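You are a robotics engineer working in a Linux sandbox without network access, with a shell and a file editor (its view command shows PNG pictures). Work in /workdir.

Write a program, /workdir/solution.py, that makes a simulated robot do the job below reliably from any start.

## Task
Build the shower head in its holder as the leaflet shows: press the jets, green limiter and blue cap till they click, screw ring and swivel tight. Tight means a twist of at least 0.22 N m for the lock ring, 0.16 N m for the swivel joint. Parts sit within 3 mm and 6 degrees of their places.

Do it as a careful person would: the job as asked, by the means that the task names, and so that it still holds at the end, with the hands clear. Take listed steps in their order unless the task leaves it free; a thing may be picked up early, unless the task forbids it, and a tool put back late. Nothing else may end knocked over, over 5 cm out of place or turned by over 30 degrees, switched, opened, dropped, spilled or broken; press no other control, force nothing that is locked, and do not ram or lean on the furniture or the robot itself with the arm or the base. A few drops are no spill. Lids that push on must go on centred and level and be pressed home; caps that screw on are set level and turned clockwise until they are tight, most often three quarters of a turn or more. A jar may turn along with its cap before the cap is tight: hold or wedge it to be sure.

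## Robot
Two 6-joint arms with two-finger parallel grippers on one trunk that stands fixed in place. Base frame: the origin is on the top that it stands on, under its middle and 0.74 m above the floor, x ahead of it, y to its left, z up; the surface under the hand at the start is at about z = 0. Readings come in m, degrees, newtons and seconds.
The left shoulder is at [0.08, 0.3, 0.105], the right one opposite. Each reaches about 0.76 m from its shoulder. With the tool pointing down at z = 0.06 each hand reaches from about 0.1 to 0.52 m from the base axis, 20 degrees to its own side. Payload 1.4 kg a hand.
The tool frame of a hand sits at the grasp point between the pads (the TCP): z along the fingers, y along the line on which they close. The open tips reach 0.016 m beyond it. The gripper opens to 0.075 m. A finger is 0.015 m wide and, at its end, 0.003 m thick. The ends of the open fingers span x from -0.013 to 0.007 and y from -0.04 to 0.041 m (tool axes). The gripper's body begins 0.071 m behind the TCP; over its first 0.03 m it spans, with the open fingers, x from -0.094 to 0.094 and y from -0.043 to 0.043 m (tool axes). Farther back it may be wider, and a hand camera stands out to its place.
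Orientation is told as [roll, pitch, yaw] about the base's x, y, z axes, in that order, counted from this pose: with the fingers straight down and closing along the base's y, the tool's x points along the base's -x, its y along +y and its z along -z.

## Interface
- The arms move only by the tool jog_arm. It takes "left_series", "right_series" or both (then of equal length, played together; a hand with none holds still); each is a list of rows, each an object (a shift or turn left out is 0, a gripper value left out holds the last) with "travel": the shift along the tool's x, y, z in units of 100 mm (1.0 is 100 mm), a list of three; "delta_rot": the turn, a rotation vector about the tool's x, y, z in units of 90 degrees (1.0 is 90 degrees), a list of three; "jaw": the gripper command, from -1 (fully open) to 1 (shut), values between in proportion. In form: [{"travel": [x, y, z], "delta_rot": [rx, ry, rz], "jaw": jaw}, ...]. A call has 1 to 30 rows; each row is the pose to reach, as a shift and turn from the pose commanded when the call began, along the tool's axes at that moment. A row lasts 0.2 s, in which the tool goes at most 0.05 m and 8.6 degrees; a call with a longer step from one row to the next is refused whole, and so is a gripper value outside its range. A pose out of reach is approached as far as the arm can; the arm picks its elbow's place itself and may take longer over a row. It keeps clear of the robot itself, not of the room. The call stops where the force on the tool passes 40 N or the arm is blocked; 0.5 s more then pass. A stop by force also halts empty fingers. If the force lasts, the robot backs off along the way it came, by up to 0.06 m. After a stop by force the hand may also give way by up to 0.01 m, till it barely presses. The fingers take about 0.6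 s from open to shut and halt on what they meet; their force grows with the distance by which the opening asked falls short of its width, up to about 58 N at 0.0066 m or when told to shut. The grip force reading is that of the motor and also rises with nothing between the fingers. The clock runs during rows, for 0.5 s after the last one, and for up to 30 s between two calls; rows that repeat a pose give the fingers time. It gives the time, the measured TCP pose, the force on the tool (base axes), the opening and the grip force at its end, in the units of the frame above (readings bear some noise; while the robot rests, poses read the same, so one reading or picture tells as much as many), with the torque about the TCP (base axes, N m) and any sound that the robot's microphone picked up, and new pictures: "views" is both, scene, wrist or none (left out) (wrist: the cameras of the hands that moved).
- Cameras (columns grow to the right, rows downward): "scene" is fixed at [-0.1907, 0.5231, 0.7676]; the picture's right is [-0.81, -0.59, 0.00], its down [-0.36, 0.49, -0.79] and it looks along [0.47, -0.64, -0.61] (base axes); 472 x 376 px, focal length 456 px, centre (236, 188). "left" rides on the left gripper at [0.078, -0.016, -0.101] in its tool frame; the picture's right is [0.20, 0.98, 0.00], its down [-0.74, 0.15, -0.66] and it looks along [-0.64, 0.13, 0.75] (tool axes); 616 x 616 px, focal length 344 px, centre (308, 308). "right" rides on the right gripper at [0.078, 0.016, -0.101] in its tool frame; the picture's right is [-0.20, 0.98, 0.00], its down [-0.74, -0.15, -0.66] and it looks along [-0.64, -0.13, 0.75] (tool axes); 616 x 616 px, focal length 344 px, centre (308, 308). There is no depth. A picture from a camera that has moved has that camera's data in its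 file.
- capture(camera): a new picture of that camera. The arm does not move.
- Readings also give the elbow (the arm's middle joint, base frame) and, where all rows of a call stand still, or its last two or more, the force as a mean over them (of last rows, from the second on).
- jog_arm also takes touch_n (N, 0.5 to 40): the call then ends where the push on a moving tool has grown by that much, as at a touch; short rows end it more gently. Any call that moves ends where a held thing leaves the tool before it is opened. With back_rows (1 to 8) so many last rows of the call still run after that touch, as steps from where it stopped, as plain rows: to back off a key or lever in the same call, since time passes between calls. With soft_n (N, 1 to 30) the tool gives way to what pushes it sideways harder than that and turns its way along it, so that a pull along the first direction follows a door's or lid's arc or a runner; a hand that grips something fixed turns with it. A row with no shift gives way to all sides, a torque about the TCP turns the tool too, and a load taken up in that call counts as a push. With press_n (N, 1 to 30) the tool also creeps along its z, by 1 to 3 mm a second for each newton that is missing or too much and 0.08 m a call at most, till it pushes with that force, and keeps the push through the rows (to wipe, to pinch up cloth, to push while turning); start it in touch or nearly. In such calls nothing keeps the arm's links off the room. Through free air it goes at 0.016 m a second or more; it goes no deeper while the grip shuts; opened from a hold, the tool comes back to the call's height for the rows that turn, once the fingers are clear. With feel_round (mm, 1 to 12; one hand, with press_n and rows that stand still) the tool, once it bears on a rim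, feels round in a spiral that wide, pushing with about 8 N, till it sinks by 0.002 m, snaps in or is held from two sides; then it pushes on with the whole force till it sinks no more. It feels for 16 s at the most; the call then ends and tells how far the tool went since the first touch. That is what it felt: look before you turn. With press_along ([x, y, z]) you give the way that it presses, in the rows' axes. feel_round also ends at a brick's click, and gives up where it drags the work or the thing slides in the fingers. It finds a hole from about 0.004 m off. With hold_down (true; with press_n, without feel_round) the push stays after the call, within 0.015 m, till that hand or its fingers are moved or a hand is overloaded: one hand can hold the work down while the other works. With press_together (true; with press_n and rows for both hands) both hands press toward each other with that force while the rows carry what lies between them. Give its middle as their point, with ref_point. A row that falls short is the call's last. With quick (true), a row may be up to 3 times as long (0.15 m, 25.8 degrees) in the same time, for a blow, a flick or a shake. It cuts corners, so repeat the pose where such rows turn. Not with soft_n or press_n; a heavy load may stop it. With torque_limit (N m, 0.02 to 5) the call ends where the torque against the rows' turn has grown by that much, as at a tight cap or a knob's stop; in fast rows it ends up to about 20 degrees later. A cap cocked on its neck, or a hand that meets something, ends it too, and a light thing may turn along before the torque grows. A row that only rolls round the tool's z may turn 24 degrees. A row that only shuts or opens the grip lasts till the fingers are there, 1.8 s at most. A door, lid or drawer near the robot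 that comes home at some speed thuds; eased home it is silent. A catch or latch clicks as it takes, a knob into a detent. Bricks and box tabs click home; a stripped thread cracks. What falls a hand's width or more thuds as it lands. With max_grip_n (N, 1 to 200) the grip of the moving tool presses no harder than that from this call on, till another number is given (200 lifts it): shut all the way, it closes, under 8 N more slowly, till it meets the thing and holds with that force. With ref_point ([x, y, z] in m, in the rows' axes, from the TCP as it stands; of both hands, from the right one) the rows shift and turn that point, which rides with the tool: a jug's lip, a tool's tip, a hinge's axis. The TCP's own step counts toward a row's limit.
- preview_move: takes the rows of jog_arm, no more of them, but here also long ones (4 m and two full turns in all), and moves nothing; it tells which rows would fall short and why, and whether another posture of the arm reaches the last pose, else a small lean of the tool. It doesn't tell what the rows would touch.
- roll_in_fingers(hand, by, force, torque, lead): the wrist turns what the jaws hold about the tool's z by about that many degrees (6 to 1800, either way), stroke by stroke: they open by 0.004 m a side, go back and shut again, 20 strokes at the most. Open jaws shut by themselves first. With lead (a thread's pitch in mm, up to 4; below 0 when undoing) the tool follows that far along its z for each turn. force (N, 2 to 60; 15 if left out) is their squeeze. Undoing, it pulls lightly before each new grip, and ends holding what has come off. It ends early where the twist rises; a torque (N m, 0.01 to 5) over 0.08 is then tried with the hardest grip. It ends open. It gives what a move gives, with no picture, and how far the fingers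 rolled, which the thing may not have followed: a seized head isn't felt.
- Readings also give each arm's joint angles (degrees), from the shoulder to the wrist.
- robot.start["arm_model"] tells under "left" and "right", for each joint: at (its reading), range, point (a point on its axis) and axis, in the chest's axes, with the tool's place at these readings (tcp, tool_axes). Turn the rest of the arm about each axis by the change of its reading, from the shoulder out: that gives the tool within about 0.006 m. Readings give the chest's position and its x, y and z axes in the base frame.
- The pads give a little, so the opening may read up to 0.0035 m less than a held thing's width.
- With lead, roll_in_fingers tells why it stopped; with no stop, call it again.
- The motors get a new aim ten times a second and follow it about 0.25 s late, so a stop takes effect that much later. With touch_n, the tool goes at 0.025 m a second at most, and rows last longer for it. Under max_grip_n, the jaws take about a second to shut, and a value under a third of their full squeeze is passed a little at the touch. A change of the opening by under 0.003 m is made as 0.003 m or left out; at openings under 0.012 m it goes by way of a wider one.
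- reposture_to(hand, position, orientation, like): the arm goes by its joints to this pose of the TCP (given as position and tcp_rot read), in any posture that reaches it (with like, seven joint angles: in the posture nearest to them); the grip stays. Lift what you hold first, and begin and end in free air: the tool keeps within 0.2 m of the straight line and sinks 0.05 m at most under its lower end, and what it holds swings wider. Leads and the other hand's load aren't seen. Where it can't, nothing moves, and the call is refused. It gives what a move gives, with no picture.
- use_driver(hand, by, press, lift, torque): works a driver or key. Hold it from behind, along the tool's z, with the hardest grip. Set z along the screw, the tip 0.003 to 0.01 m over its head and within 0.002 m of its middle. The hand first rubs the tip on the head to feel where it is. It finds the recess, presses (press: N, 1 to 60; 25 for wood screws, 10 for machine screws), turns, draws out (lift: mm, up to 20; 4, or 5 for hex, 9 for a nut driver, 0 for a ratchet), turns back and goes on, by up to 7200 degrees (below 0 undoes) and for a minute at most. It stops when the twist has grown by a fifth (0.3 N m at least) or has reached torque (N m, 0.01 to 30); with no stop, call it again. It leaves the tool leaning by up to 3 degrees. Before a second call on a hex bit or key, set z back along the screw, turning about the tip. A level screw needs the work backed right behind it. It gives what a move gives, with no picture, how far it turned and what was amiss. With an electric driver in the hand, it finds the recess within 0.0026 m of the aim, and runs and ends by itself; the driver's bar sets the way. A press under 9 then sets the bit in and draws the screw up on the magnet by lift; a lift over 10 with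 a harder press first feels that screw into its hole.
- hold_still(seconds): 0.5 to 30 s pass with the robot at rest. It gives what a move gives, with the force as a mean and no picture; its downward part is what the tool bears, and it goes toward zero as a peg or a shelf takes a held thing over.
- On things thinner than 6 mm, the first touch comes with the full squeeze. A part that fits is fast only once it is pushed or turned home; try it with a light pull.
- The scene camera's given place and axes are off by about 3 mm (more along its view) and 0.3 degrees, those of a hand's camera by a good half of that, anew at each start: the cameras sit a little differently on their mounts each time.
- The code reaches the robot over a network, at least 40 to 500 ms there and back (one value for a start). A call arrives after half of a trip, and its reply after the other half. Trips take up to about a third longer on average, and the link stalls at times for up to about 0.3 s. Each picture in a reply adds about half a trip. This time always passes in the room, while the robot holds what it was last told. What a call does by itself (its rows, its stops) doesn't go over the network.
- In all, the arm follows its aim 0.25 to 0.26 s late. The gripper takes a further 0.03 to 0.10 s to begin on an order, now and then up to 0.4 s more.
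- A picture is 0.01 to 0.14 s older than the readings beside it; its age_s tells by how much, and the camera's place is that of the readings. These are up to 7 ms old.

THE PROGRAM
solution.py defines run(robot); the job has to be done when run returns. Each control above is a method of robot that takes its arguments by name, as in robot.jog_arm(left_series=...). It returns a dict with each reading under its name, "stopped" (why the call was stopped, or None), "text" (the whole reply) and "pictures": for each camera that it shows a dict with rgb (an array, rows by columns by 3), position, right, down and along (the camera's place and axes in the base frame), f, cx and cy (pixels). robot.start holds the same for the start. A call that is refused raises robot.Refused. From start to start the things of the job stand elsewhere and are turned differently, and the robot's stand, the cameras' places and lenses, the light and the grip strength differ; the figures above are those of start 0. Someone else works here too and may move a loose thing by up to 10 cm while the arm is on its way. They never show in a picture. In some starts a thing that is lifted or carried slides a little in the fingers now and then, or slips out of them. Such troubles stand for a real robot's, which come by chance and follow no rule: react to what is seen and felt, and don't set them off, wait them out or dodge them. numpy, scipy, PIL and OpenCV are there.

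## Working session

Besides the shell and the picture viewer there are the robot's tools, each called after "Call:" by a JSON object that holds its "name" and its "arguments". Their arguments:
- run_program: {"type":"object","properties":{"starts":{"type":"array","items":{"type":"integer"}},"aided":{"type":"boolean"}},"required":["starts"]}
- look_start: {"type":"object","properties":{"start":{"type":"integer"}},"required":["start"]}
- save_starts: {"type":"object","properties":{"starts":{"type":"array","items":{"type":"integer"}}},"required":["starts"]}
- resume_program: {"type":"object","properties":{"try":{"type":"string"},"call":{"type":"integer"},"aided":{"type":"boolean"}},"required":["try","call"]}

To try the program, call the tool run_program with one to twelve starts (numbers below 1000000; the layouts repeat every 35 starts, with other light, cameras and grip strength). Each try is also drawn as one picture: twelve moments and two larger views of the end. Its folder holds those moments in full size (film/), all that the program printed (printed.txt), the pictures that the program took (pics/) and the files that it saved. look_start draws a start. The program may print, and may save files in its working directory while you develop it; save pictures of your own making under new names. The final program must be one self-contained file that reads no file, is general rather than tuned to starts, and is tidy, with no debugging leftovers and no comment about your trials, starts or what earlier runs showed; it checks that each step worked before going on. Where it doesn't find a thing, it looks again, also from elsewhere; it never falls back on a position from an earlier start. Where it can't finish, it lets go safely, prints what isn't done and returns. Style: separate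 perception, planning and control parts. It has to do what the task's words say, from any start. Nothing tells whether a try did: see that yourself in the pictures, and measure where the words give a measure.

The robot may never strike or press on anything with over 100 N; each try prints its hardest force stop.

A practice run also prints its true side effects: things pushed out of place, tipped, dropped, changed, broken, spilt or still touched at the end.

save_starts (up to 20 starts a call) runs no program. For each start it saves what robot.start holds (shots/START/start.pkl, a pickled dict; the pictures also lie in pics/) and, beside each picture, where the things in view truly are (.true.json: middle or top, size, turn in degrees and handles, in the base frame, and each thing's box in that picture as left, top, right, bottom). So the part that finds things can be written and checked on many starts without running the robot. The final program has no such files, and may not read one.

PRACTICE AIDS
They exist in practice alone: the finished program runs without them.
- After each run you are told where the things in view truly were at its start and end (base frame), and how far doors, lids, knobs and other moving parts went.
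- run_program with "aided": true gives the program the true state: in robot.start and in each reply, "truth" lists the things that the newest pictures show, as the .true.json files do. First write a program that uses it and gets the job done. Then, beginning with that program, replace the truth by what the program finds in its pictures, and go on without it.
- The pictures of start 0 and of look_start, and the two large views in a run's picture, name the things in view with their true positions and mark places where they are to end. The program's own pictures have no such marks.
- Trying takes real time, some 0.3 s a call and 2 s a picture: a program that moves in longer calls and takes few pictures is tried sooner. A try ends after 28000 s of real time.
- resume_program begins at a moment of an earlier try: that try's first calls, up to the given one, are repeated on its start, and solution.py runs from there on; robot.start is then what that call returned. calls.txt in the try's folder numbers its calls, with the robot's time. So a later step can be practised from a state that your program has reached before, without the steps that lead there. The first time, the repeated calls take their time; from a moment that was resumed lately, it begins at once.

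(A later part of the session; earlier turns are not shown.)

View /workdir/tmp/m0.png

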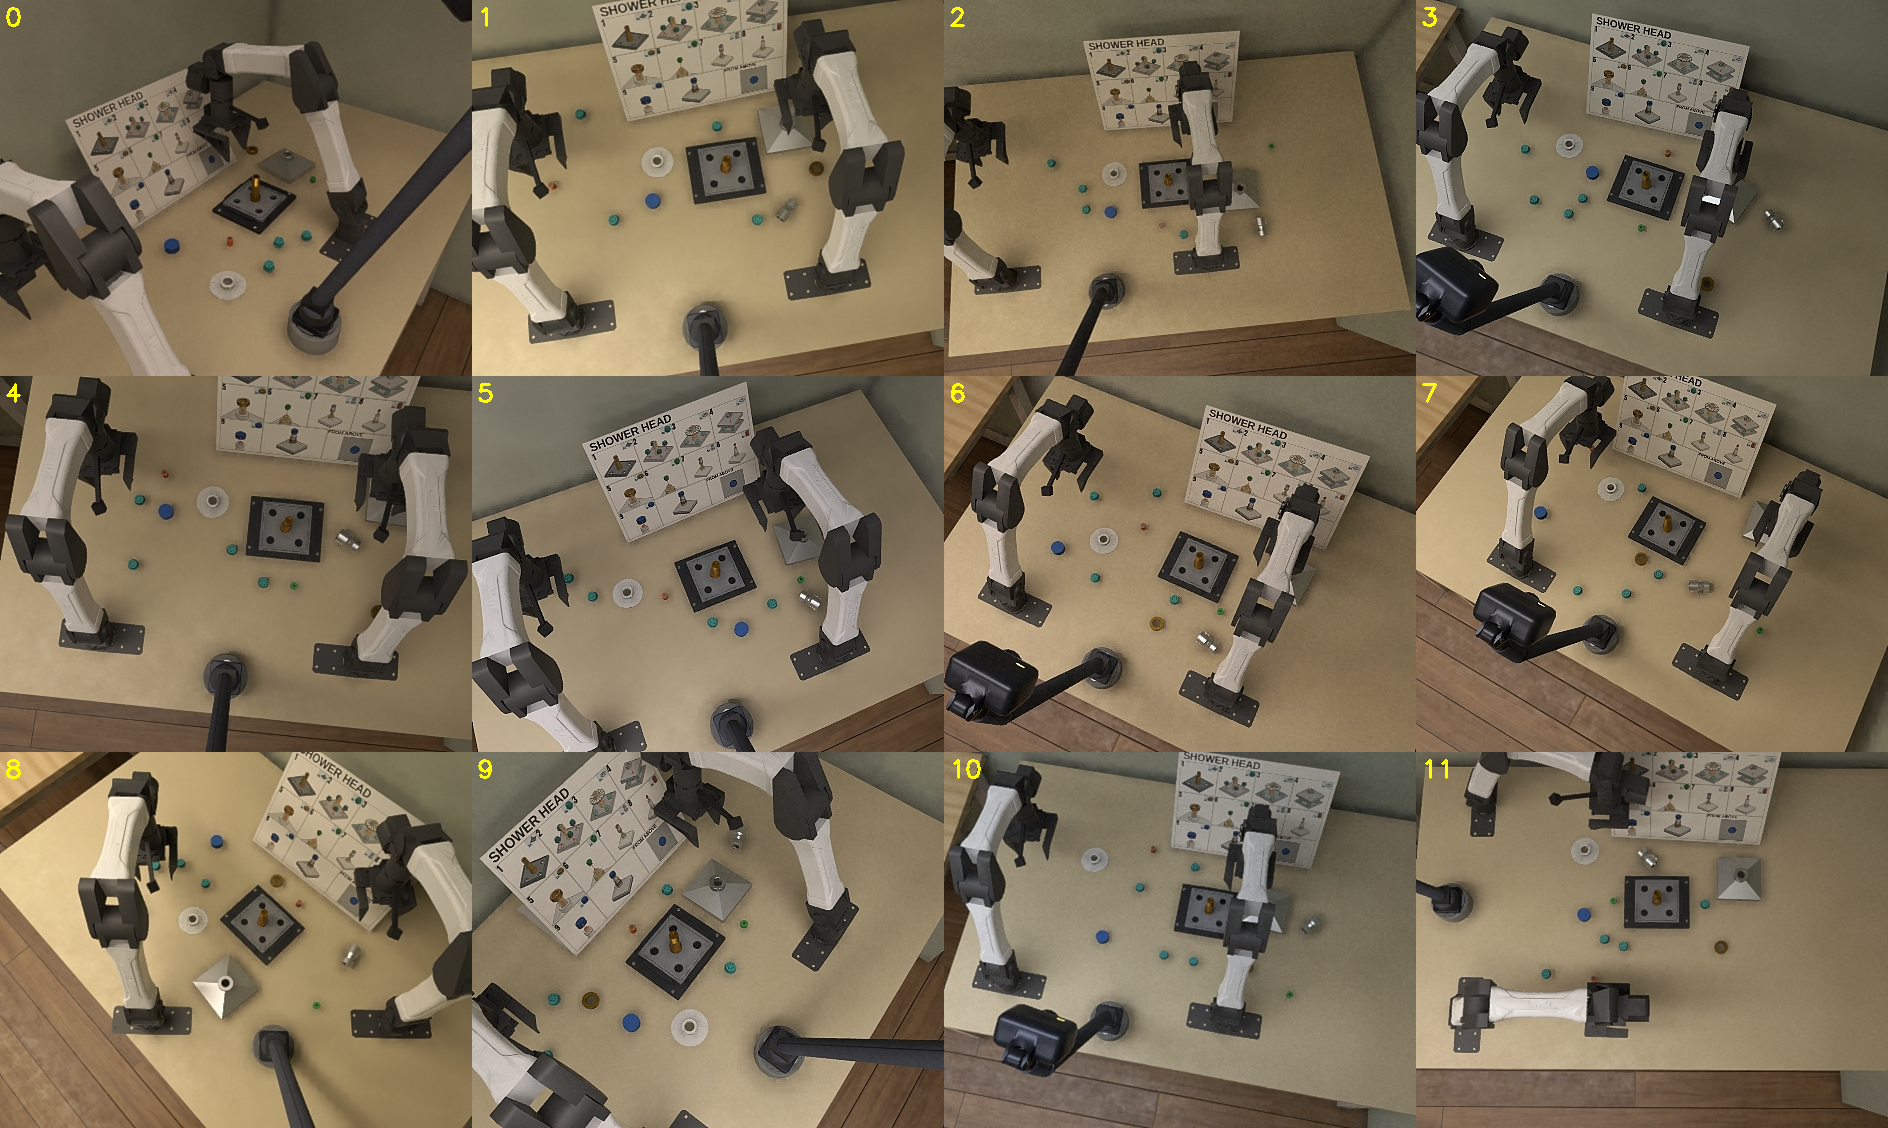

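View /workdir/tmp/m1.png

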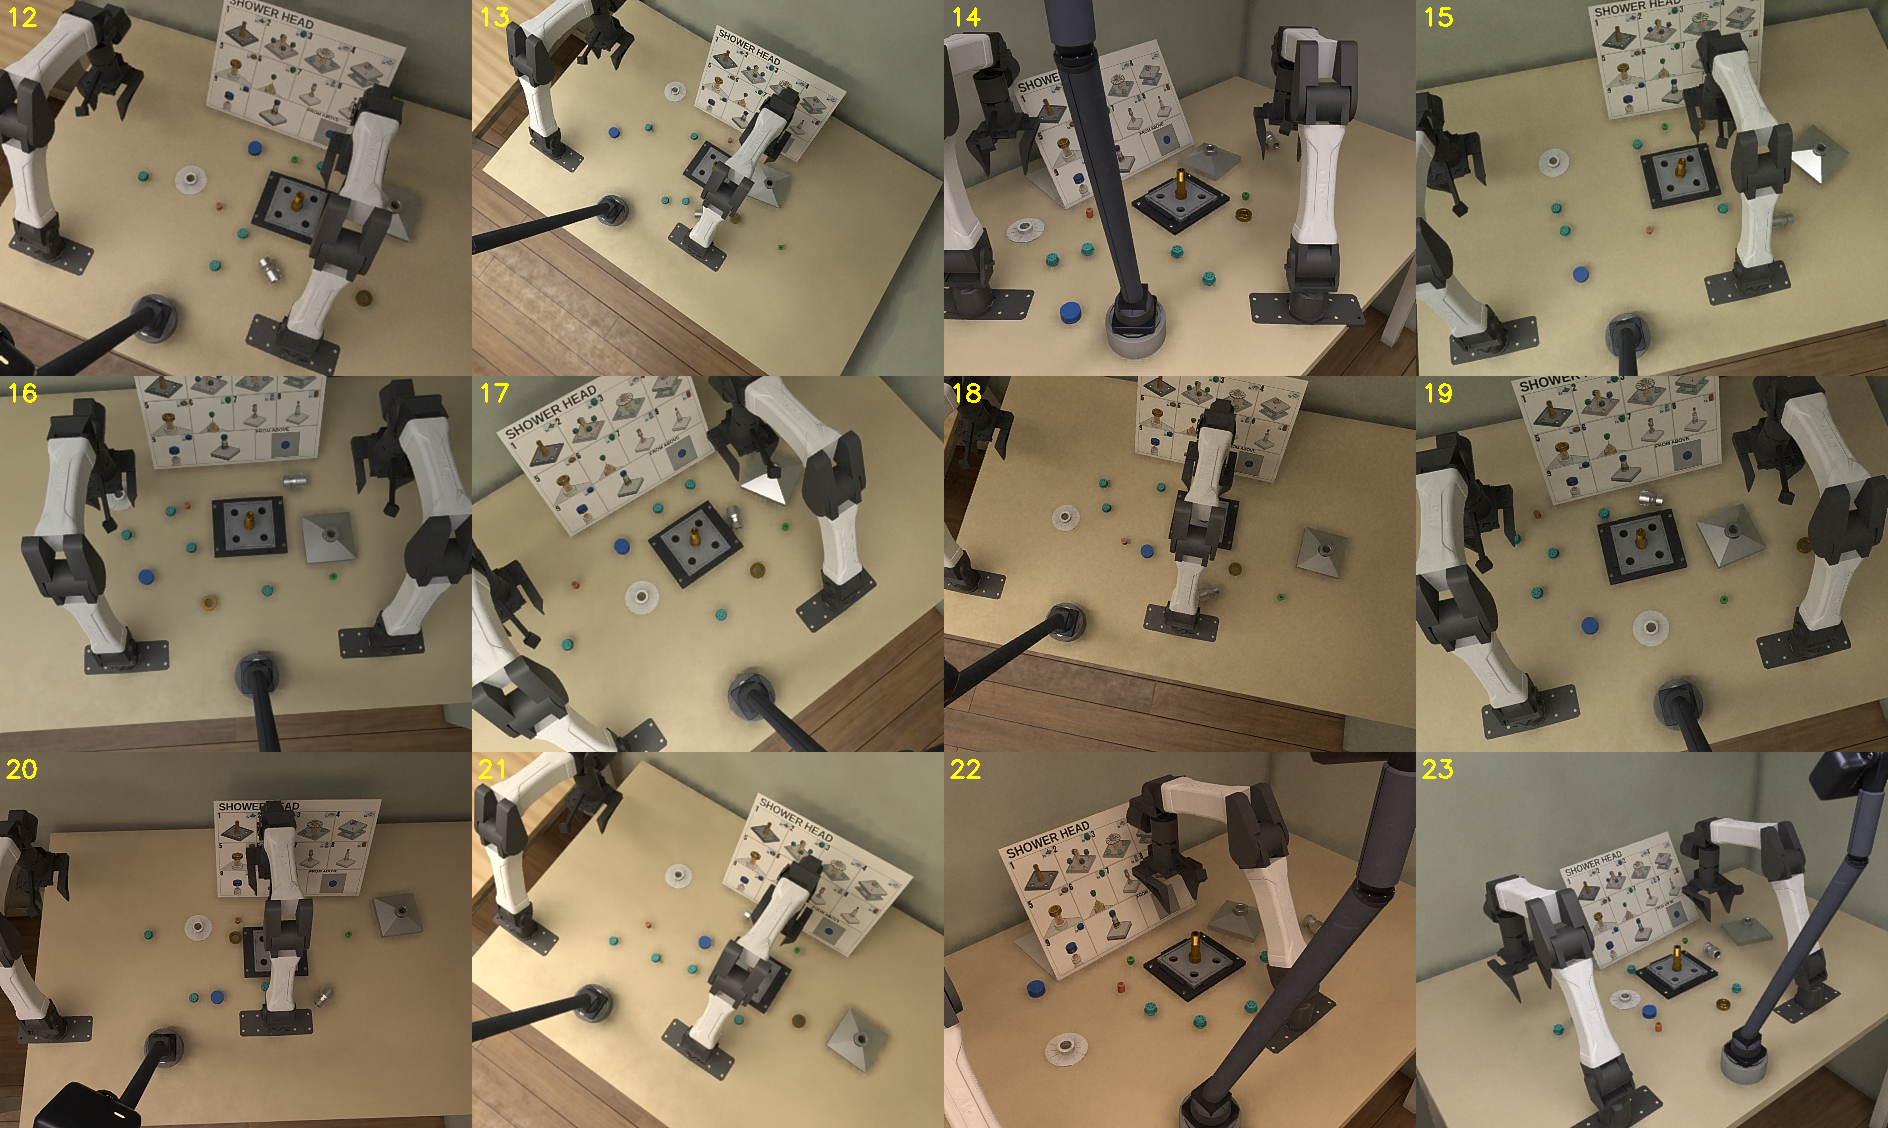

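View /workdir/tmp/m2.png

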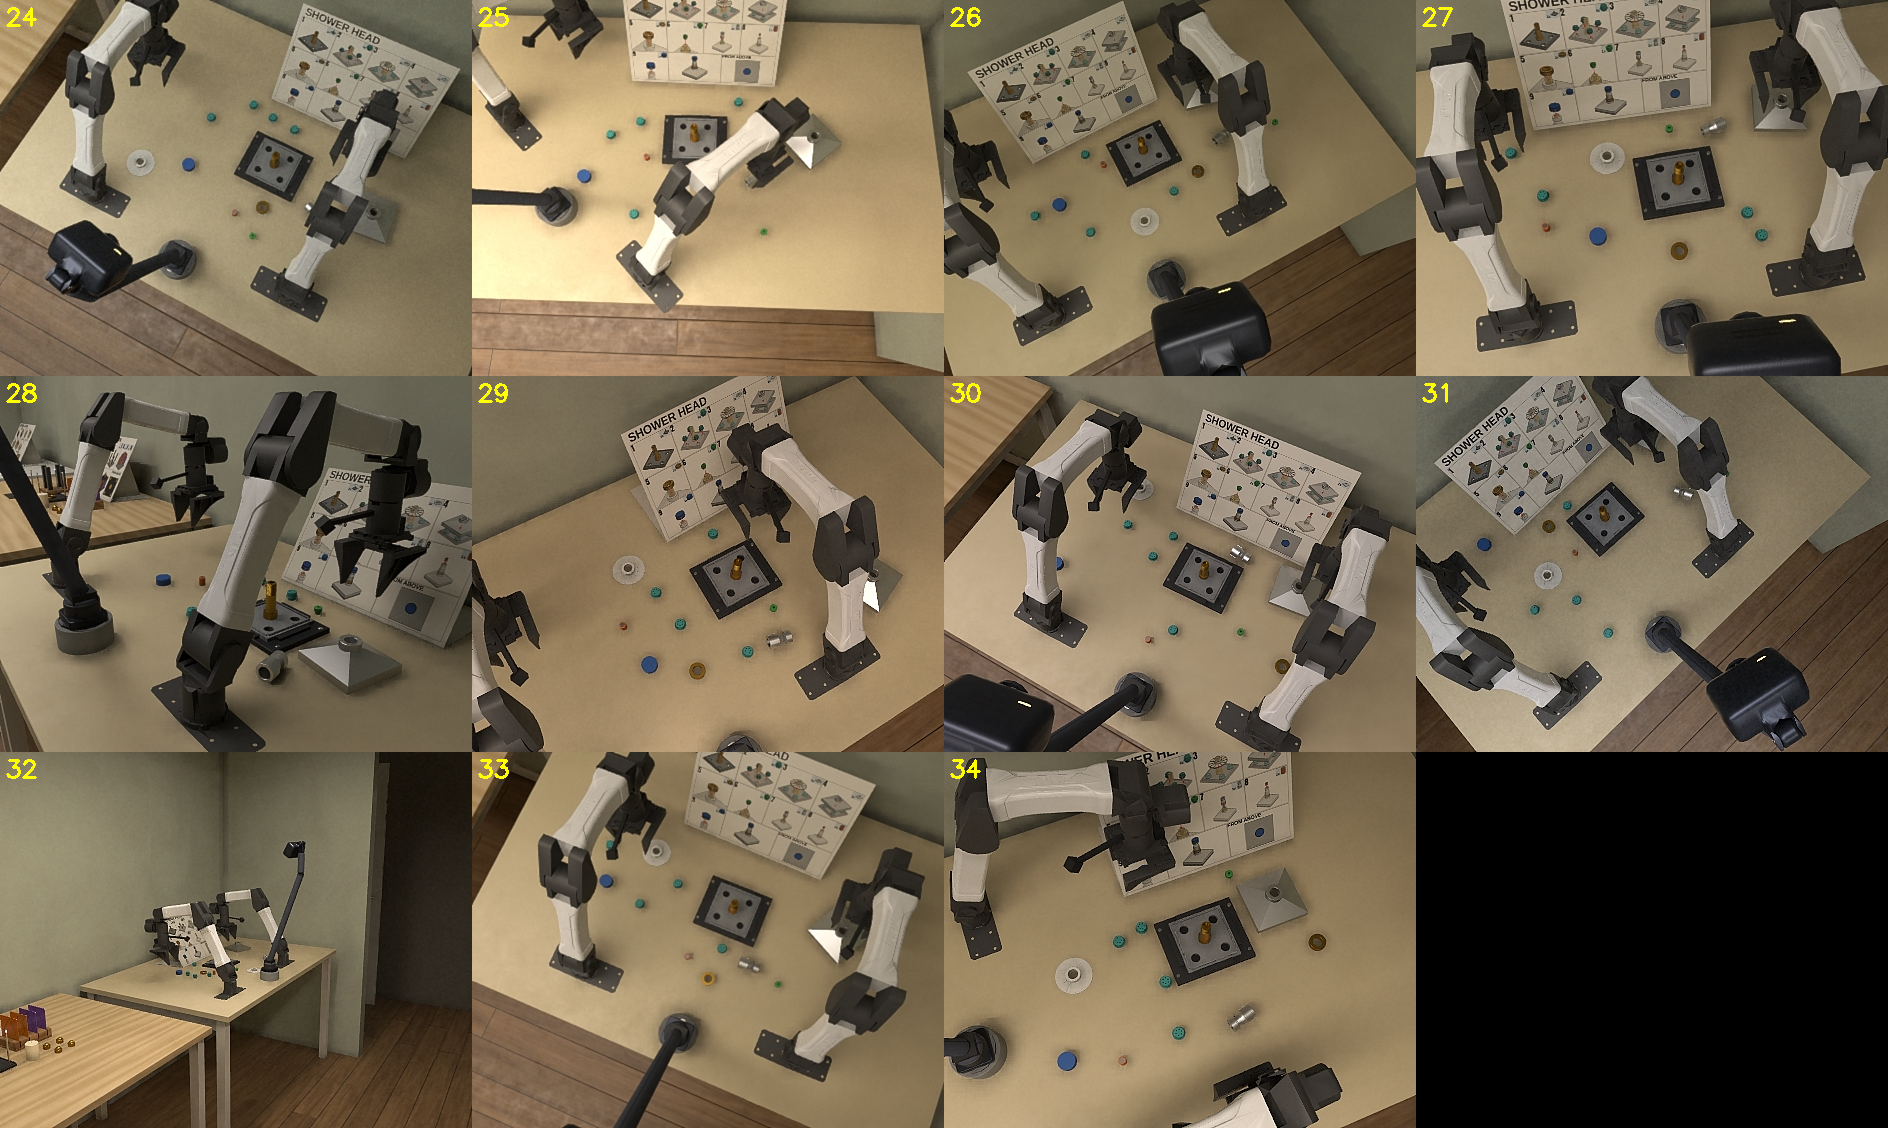

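```bash
cd /workdir; cat > solution.py <<'E'
import numpy as np, os, sys, time
from scipy.spatial.transform import Rotation as Rot
R0=np.diag([-1.,1,-1])
def rpy2R(r): return Rot.from_euler('xyz',r,degrees=True).as_matrix()@R0
def run(robot):
    print(os.getcwd(), os.listdir('.'), sys.argv, os.path.exists('/workdir/tmp/lay.py'))
    print([m for m in dir(robot) if not m.startswith('_')])
    print(robot.start.keys()); print(robot.start.get('truth'))
    r=robot.start
    cmd={h:(np.array(r[h+'_position']),rpy2R(r[h+'_tcp_rot'])) for h in('left','right')}
    def go(h,p,rpy,views='wrist',jaw=-1):
        p=np.array(p);R=rpy2R(rpy)
        p0,R_=cmd[h]
        d=R_.T@(p-p0); w=Rot.from_matrix(R_.T@R).as_rotvec(degrees=True)
        n=int(max(np.linalg.norm(d)/0.03,np.linalg.norm(w)/7))+1
        rows=[dict(travel=list(d*10*(i+1)/n),delta_rot=list(w/90*(i+1)/n),jaw=jaw) for i in range(n)]
        rows+=rows[-1:]*2
        t=time.time()
        print(robot.preview_move(**{h+'_series':rows})['text'])
        r=robot.jog_arm(**{h+'_series':rows},views=views)
        cmd[h]=(p,R)
        print(p,rpy,time.time()-t); print(r['text'])
        return r
    r=go('right',[0.33,-0.25,0.2],[0,-10,0])
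    print({k:v for k,v in r.items() if k not in('pictures','text')})
    go('right',[0.38,-0.2,0.16],[0,-30,0])
    go('right',[0.42,-0.1,0.10],[0,-10,20])
    go('right',[0.42,-0.1,0.18],[0,-20,20])
    go('right',[0.42,0.02,0.18],[0,-20,20])
    go('right',[0.42,0.02,0.10],[0,-10,20])
    go('right',[0.42,-0.2,0.18],[0,-20,10])
E
```

```text
(no output)
```

Call:
{"name": "run_program", "arguments": {"starts": [1], "aided": true}}

```text
start 1: the program ran to its end; ended at 14 s after 14 calls; force stops 0; side effects: none; picture: runs/004_start1/film.png
truly, at the start (base frame, m): water spreader middle [0.408, 0.056, 0.007], turned -57.0 degrees; back shell middle [0.445, -0.277, 0.024], turned 91.0 degrees; grit filter middle [0.386, 0.318, 0.011], turned 23.0 degrees; jet insert middle [0.565, 0.233, 0.01], turned 103.0 degrees; jet insert middle [0.476, -0.106, 0.01], turned -128.0 degrees; jet insert middle [0.224, -0.163, 0.01], turned 57.0 degrees; jet insert middle [0.278, 0.178, 0.01], turned 101.0 degrees; lock ring middle [0.327, -0.332, 0.006], turned -41.0 degrees; flow limiter middle [0.493, -0.386, 0.008], turned 14.0 degrees; swivel joint middle [0.235, -0.236, 0.016], turned -48.0 degrees; dust cap middle [0.31, 0.079, 0.009], turned 54.0 degrees; shower face plate middle [0.36, -0.108, 0.053], turned -90.0 degrees; leaflet middle [0.637, -0.086, 0.133], turned -86.0 degrees
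truly, at the end (base frame, m): water spreader middle [0.408, 0.056, 0.007], turned -57.0 degrees; back shell middle [0.445, -0.277, 0.024], turned 91.0 degrees; grit filter middle [0.386, 0.318, 0.011], turned 23.0 degrees; jet insert middle [0.565, 0.233, 0.01], turned 103.0 degrees; jet insert middle [0.476, -0.106, 0.01], turned -128.0 degrees; jet insert middle [0.224, -0.163, 0.01], turned 57.0 degrees; jet insert middle [0.278, 0.178, 0.01], turned 101.0 degrees; lock ring middle [0.327, -0.332, 0.006], turned -41.0 degrees; flow limiter middle [0.493, -0.386, 0.008], turned 14.0 degrees; swivel joint middle [0.235, -0.236, 0.016], turned -48.0 degrees; dust cap middle [0.31, 0.079, 0.009], turned 54.0 degrees; shower face plate middle [0.36, -0.108, 0.053], turned -90.0 degrees; leaflet middle [0.637, -0.086, 0.133], turned -86.0 degrees

left_grasp_force: 0.0
left_joint angles: [0.5, 25.3, 0.0, 76.5, 79.2, 89.5, 0.5]
left_elbow: [0.1929, 0.2989, 0.3439]
right_position: [0.4202, -0.009, 0.1834]
right_tcp_rot: [0.8, -20.7, 19.9]
right_contact_force: [-1.6, -2.4, -2.8]
right_torque: [0.0, -0.01, 0.01]
right_width: 0.075
right_grasp_force: 0.0
right_joint angles: [39.4, 44.4, 0.0, 28.3, 87.5, 96.0, 18.3]
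right_elbow: [0.218, -0.1698, 0.294]
right hand out of reach, approached as far as the arm can: row 4 (row 4: joint 4 at its end (1 is at the shoulder); short by 0.028 m and 0.0 degrees)
right joints allow a turn about the tool's z of: [100.0, -140.0]
chest position: [0.0, 0.0, 0.1051]
chest axes: [[1.0, 0.0, 0.0], [0.0, 1.0, 0.0], [0.0, 0.0, 1.0]]
every row is in reach
[0.42 0.02 0.1 ] [0, -10, 20] 0.8616118431091309
clock: 11.0
left_position: [0.3964, 0.295, 0.1128]
left_tcp_rot: [-0.5, 1.1, 0.0]
left_contact_force: [0.2, 0.7, -0.5]
left_mean force: [0.01, -0.21, 0.22]
left_torque: [0.01, -0.01, 0.01]
left_width: 0.075
left_grasp_force: 0.1
left_joint angles: [0.6, 25.3, 0.0, 76.5, 79.2, 89.5, 0.5]
left_elbow: [0.1929, 0.2989, 0.3439]
right_position: [0.419, -0.0072, 0.1053]
right_tcp_rot: [0.0, -10.9, 20.1]
right_contact_force: [-2.3, -1.7, -1.1]
right_mean force: [-2.51, -1.69, -0.94]
right_torque: [-0.03, -0.02, 0.0]
right_width: 0.075
right_grasp_force: 0.0
right_joint angles: [38.7, 49.1, 0.0, 38.2, 82.5, 93.4, 18.3]
right_elbow: [0.231, -0.1632, 0.278]
right joints allow a turn about the tool's z of: [100.0, -140.0]
chest position: [0.0, 0.0, 0.1051]
chest axes: [[1.0, 0.0, 0.0], [0.0, 1.0, 0.0], [0.0, 0.0, 1.0]]
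every row is in reach
[ 0.42 -0.2   0.18] [0, -20, 10] 1.1545426845550537
clock: 13.8
left_position: [0.3964, 0.295, 0.1128]
left_tcp_rot: [-0.5, 1.1, 0.0]
left_contact_force: [-0.2, 0.0, -0.2]
left_mean force: [0.23, -0.14, -0.18]
left_torque: [0.02, 0.04, 0.0]
left_width: 0.075
left_grasp_force: 0.0
left_joint angles: [0.6, 25.3, 0.0, 76.5, 79.2, 89.5, 0.5]
left_elbow: [0.1929, 0.2989, 0.3439]
right_position: [0.4196, -0.2271, 0.1774]
right_tcp_rot: [-0.3, -19.5, 9.7]
right_contact_force: [1.1, 0.8, 1.1]
right_mean force: [2.43, 0.71, 1.72]
right_torque: [-0.06, 0.03, 0.01]
right_width: 0.075
right_grasp_force: 0.0
right_joint angles: [11.6, 13.7, 0.0, 76.9, 69.9, 90.9, 1.8]
right_elbow: [0.141, -0.2829, 0.3609]
right joints allow a turn about the tool's z of: [120.0, -120.0]
chest position: [0.0, 0.0, 0.1051]
chest axes: [[1.0, 0.0, 0.0], [0.0, 1.0, 0.0], [0.0, 0.0, 1.0]]
```

```bash
cd /workdir/runs/004_start1; ls . pics film; cat calls.txt | cut -c1-300; head -c 7000 printed.txt; cat pics/00*right.json | head -c 1000
```

```text
.:
calls.txt
film
film.png
pics
printed.txt
solution.py

film:
00_0s.png
01_0s.png
02_6s.png
03_6s.png
04_6s.png
05_6s.png
06_11s.png
07_11s.png
08_11s.png
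09_11s.png
10_14s.png
11_14s.png

pics:
000_left.json
000_left.png
000_right.json
000_right.png
000_scene.json
000_scene.png
002_right.json
002_right.png
004_right.json
004_right.png
006_right.json
006_right.png
009_right.json
009_right.png
011_right.json
011_right.png
013_right.json
013_right.png
016_right.json
016_right.png
1 0.1 s preview_move
2 1.9 s jog_arm
3 2.1 s preview_move
4 3.7 s jog_arm
5 3.9 s preview_move
6 5.9 s jog_arm
7 6.0 s preview_move
8 7.6 s jog_arm
9 7.8 s preview_move
10 9.2 s jog_arm
11 9.4 s preview_move
12 11.0 s jog_arm
13 11.1 s preview_move
14 13.8 s jog_arm
['Refused', 'start']
dict_keys(['stopped', 'text', 'clock', 'left_position', 'left_tcp_rot', 'left_contact_force', 'left_torque', 'left_width', 'left_grasp_force', 'left_joint angles', 'left_elbow', 'right_position', 'right_tcp_rot', 'right_contact_force', 'right_torque', 'right_width', 'right_grasp_force', 'right_joint angles', 'right_elbow', 'chest position', 'chest axes', 'truth', 'pictures', 'arm_model'])
[{'name': 'water spreader', 'centre': [0.408, 0.056, 0.007], 'size': [0.08, 0.08, 0.014], 'yaw': -57.0, 'tilt': 0, 'foot_top_z': [0.0, 0.014]}, {'name': 'back shell', 'centre': [0.445, -0.277, 0.024], 'size': [0.12, 0.12, 0.048], 'yaw': 91.0, 'tilt': 0, 'foot_top_z': [0.0, 0.048]}, {'name': 'grit filter', 'centre': [0.386, 0.318, 0.011], 'size': [0.016, 0.016, 0.021], 'yaw': 23.0, 'tilt': 0, 'foot_top_z': [0.0, 0.021]}, {'name': 'jet insert', 'centre': [0.565, 0.233, 0.01], 'size': [0.027, 0.027, 0.02], 'yaw': 103.0, 'tilt': 0, 'foot_top_z': [0.0, 0.02]}, {'name': 'jet insert', 'centre': [0.476, -0.106, 0.01], 'size': [0.027, 0.027, 0.02], 'yaw': -128.0, 'tilt': 0, 'foot_top_z': [0.0, 0.02]}, {'name': 'jet insert', 'centre': [0.224, -0.163, 0.01], 'size': [0.027, 0.027, 0.02], 'yaw':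 57.0, 'tilt': 0, 'foot_top_z': [0.0, 0.02]}, {'name': 'jet insert', 'centre': [0.278, 0.178, 0.01], 'size': [0.027, 0.027, 0.02], 'yaw': 101.0, 'tilt': 0, 'foot_top_z': [0.0, 0.02]}, {'name': 'lock ring', 'centre': [0.327, -0.332, 0.006], 'size': [0.036, 0.036, 0.012], 'yaw': -41.0, 'tilt': 0, 'foot_top_z': [0.0, 0.012]}, {'name': 'flow limiter', 'centre': [0.493, -0.386, 0.008], 'size': [0.018, 0.018, 0.016], 'yaw': 14.0, 'tilt': 0, 'foot_top_z': [0.0, 0.016]}, {'name': 'swivel joint', 'centre': [0.235, -0.236, 0.016], 'size': [0.032, 0.032, 0.054], 'yaw': -48.0, 'tilt': 92, 'foot_top_z': [-0.001, 0.033]}, {'name': 'dust cap', 'centre': [0.31, 0.079, 0.009], 'size': [0.036, 0.036, 0.018], 'yaw': 54.0, 'tilt': 0, 'foot_top_z': [0.0, 0.018]}, {'name': 'shower face plate', 'centre': [0.36, -0.108, 0.053], 'size': [0.12, 0.12, 0.082], 'yaw': -90.0, 'tilt': 0, 'foot_top_z': [0.012, 0.094]}, {'name': 'leaflet', 'centre': [0.637, -0.086, 0.133], 'size': [0.42, 0.193, 0.265], 'yaw': -86.0, 'tilt': 0, 'foot_top_z': [0.0, 0.265]}]
every row is in reach
[ 0.33 -0.25  0.2 ] [0, -10, 0] 0.9800989627838135
clock: 1.9
left_position: [0.3964, 0.295, 0.1128]
left_tcp_rot: [-0.5, 1.1, 0.0]
left_contact_force: [-0.9, -0.7, -0.8]
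left_mean force: [0.58, -0.05, -0.03]
left_torque: [0.01, 0.04, -0.02]
left_width: 0.075
left_grasp_force: 0.0
left_joint angles: [0.6, 25.3, 0.0, 76.5, 79.2, 89.5, 0.5]
left_elbow: [0.1929, 0.2989, 0.3439]
right_position: [0.3338, -0.2486, 0.1988]
right_tcp_rot: [0.6, -9.9, -0.1]
right_contact_force: [1.4, 0.9, 0.4]
right_mean force: [1.64, 0.32, 1.41]
right_torque: [0.01, -0.03, -0.02]
right_width: 0.075
right_grasp_force: 0.1
right_joint angles: [9.8, 4.2, 0.0, 82.3, 83.6, 91.1, 9.7]
right_elbow: [0.0991, -0.2931, 0.3681]
right joints allow a turn about the tool's z of: [110.0, -130.0]
chest position: [0.0, 0.0, 0.1051]
chest axes: [[1.0, 0.0, 0.0], [0.0, 1.0, 0.0], [0.0, 0.0, 1.0]]
{'stopped': None, 'clock': 1.9, 'left_position': [0.3964, 0.295, 0.1128], 'left_tcp_rot': [-0.5, 1.1, 0.0], 'left_contact_force': [-0.9, -0.7, -0.8], 'left_mean force': [0.58, -0.05, -0.03], 'left_torque': [0.01, 0.04, -0.02], 'left_width': 0.075, 'left_grasp_force': 0.0, 'left_joint angles': [0.6, 25.3, 0.0, 76.5, 79.2, 89.5, 0.5], 'left_elbow': [0.1929, 0.2989, 0.3439], 'right_position': [0.3338, -0.2486, 0.1988], 'right_tcp_rot': [0.6, -9.9, -0.1], 'right_contact_force': [1.4, 0.9, 0.4], 'right_mean force': [1.64, 0.32, 1.41], 'right_torque': [0.01, -0.03, -0.02], 'right_width': 0.075, 'right_grasp_force': 0.1, 'right_joint angles': [9.8, 4.2, 0.0, 82.3, 83.6, 91.1, 9.7], 'right_elbow': [0.0991, -0.2931, 0.3681], "right joints allow a turn about the tool's z of": [110.0, -130.0], 'chest position': [0.0, 0.0, 0.1051], 'chest axes': [[1.0, 0.0, 0.0], [0.0, 1.0, 0.0], [0.0, 0.0, 1.0]], 'truth': [{'name': 'water spreader', 'centre': [0.408, 0.056, 0.007], 'size': [0.08, 0.08, 0.014], 'yaw': -57.0, 'tilt': 0, 'foot_top_z': [0.0, 0.014]}, {'name': 'back shell', 'centre': [0.445, -0.277, 0.024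], 'size': [0.12, 0.12, 0.048], 'yaw': 91.0, 'tilt': 0, 'foot_top_z': [0.0, 0.048]}, {'name': 'grit filter', 'centre': [0.386, 0.318, 0.011], 'size': [0.016, 0.016, 0.021], 'yaw': 23.0, 'tilt': 0, 'foot_top_z': [0.0, 0.021]}, {'name': 'jet insert', 'centre': [0.565, 0.233, 0.01], 'size': [0.027, 0.027, 0.02], 'yaw': 103.0, 'tilt': 0, 'foot_top_z': [0.0, 0.02]}, {'name': 'jet insert', 'centre': [0.476, -0.106, 0.01], 'size': [0.027, 0.027, 0.02], 'yaw': -128.0, 'tilt': 0, 'foot_top_z': [0.0, 0.02]}, {'name': 'jet insert', 'centre': [0.224, -0.163, 0.01], 'size': [0.027, 0.027, 0.02], 'yaw': 57.0, 'tilt': 0, 'foot_top_z': [0.0, 0.02]}, {'name': 'jet insert', 'centre': [0.278, 0.178, 0.01], 'size': [0.027, 0.027, 0.02], 'yaw': 101.0, 'tilt': 0, 'foot_top_z': [0.0, 0.02]}, {'name': 'lock ring', 'centre': [0.327, -0.332, 0.006], 'size': [0.036, 0.036, 0.012], 'yaw': -41.0, 'tilt': 0, 'foot_top_z': [0.0, 0.012]}, {'name': 'flow limiter', 'centre': [0.493, -0.386, 0.008], 'size': [0.018, 0.018, 0.016], 'yaw': 14.0, 'tilt': 0, 'foot_top_z': [0.0, 0.016]}, {'name': 'swivel joint', 'centre': [0.235, -0.236, 0.016], 'size': [0.032, 0.032, 0.054], 'yaw': -48.0, 'tilt': 92, 'foot_top_z': [-0.001, 0.033]}, {'name': 'dust cap', 'centre': [0.31, 0.079, 0.009], 'size': [0.036, 0.036, 0.018], 'yaw': 54.0, 'tilt': 0, 'foot_top_z': [0.0, 0.018]}, {'name': 'shower face plate', 'centre': [0.36, -0.108, 0.053], 'size': [0.12, 0.12, 0.082], 'yaw': -90.0, 'tilt': 0, 'foot_top_z': [0.012, 0.094]}, {'name': 'leaflet', 'centre': [0.637, -0.086, 0.133], 'size': [0.42, 0.193, 0.265], 'yaw': -86.0, 'tilt': 0, 'foot_top_z': [0.0, 0.265]}]}
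every row is in reach
[ 0.38 -0.2   0.16] [0, -30, 0] 0.9028952121734619
clock: 3.7
left_position: [0.3964, 0.295, 0.1128]
left_tcp_rot: [-0.5, 1.1, 0.0]
left_contact_force: [0.3, -0.6, 0.0]
left_mean force: [0.22, -0.16, -0.03]
left_torque: [-0.02, -0.01, 0.03]
left_width: 0.075
left_grasp_force: 0.1
left_joint angles: [0.5, 25.3, 0.0, 76.5, 79.2, 89.5, 0.5]
left_elbow: [0.1929, 0.2989, 0.3439]
right_position: [0.3814, -0.2001, 0.1582]
right_tcp_rot: [0.1, -29.3, 0.2]
right_contact_force: [1.9, 0.1, 1.6]
right_mean force: [2.38, 0.5, 1.12]
right_torque: [-0.01, 0.01, 0.02]
right_width: 0.075
right_grasp_force: 0.0
right_joint angles: [19.6, -2.3, 0.0, 101.1, 53.3, 99.3, 17.1]
right_elbow: [0.0689, -0.2969, 0.3689]
right joints allow a turn about the tool's z of: [100.0, -140.0]
chest position: [0.0, 0.0, 0.1051]
chest axes: [[1.0, 0.0, 0.0], [0.0, 1.0, 0.0], [0.0, 0.0, 1.0]]
every row is in reach
[ 0.42 -0.1   0.1 ] [0, -10, 20] 1.0066707134246826
clock: 5.9
left_position: [0.3964, 0.295, 0.1128]
left{"position": [0.3243, -0.2801, 0.2213], "right": [0.2046, 0.9788, 0.004], "down": [0.7561, -0.1606, 0.6344], "along": [0.6216, -0.1267, -0.773], "f": 343.9, "cx": 308.0, "cy": 308.0, "age_s": 0.093}{"position": [0.2411, -0.2331, 0.2837], "right": [0.1998, 0.9788, 0.0459], "down": [0.6145, -0.1616, 0.7721], "along": [0.7632, -0.1261, -0.6338], "f": 343.9, "cx": 308.0, "cy": 308.0, "age_s": 0.113}{"position": [0.2651, -0.1844, 0.2071], "right": [0.1724, 0.9799, 0.1009], "down": [0.3241, -0.1532, 0.9335], "along": [0.9302, -0.1283, -0.344], "f": 343.9, "cx": 308.0, "cy": 308.0, "age_s": 0.092}{"position": [0.3263, -0.1187, 0.1848], "right": [-0.1382, 0.9897, 0.0355], "down": [0.6181, 0.0582, 0.7839], "along": [0.7739, 0.1302, -0.6198], "f": 343.9, "cx": 308.0, "cy": 308.0, "age_s":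 0.095}{"position": [0.3168, -0.1204, 0.2435], "right": [-0.1533, 0.9858, 0.0693], "down": [0.5053, 0.0178, 0.8628], "along": [0.8492, 0.1673, -0.5008], "f": 343.9, "cx": 308.0, "cy": 308.0, "age_s": 0.098}
```

View /workdir/runs/004_start1/film.png

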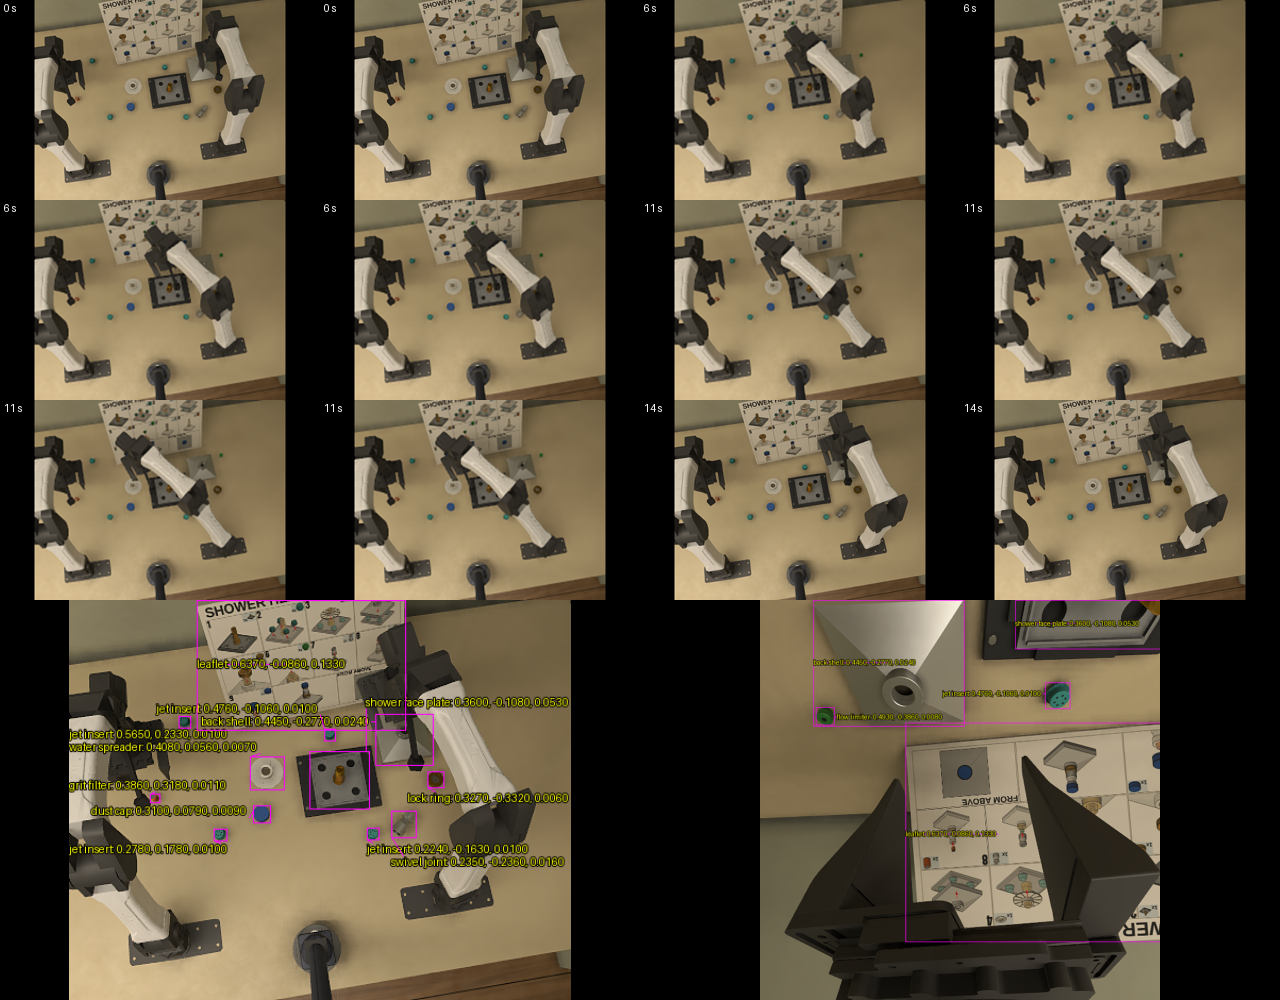

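```bash
cd /workdir/runs/004_start1/pics; python3 -c "
import cv2,numpy as np
ims=[cv2.imread(f'{k:03d}_right.png')[::-1,::-1] for k in (2,4,6,9,11,13)]
cv2.imwrite('/workdir/tmp/a.png',np.vstack([np.hstack(ims[:3]),np.hstack(ims[3:])]))"
```

```text
(no output)
```

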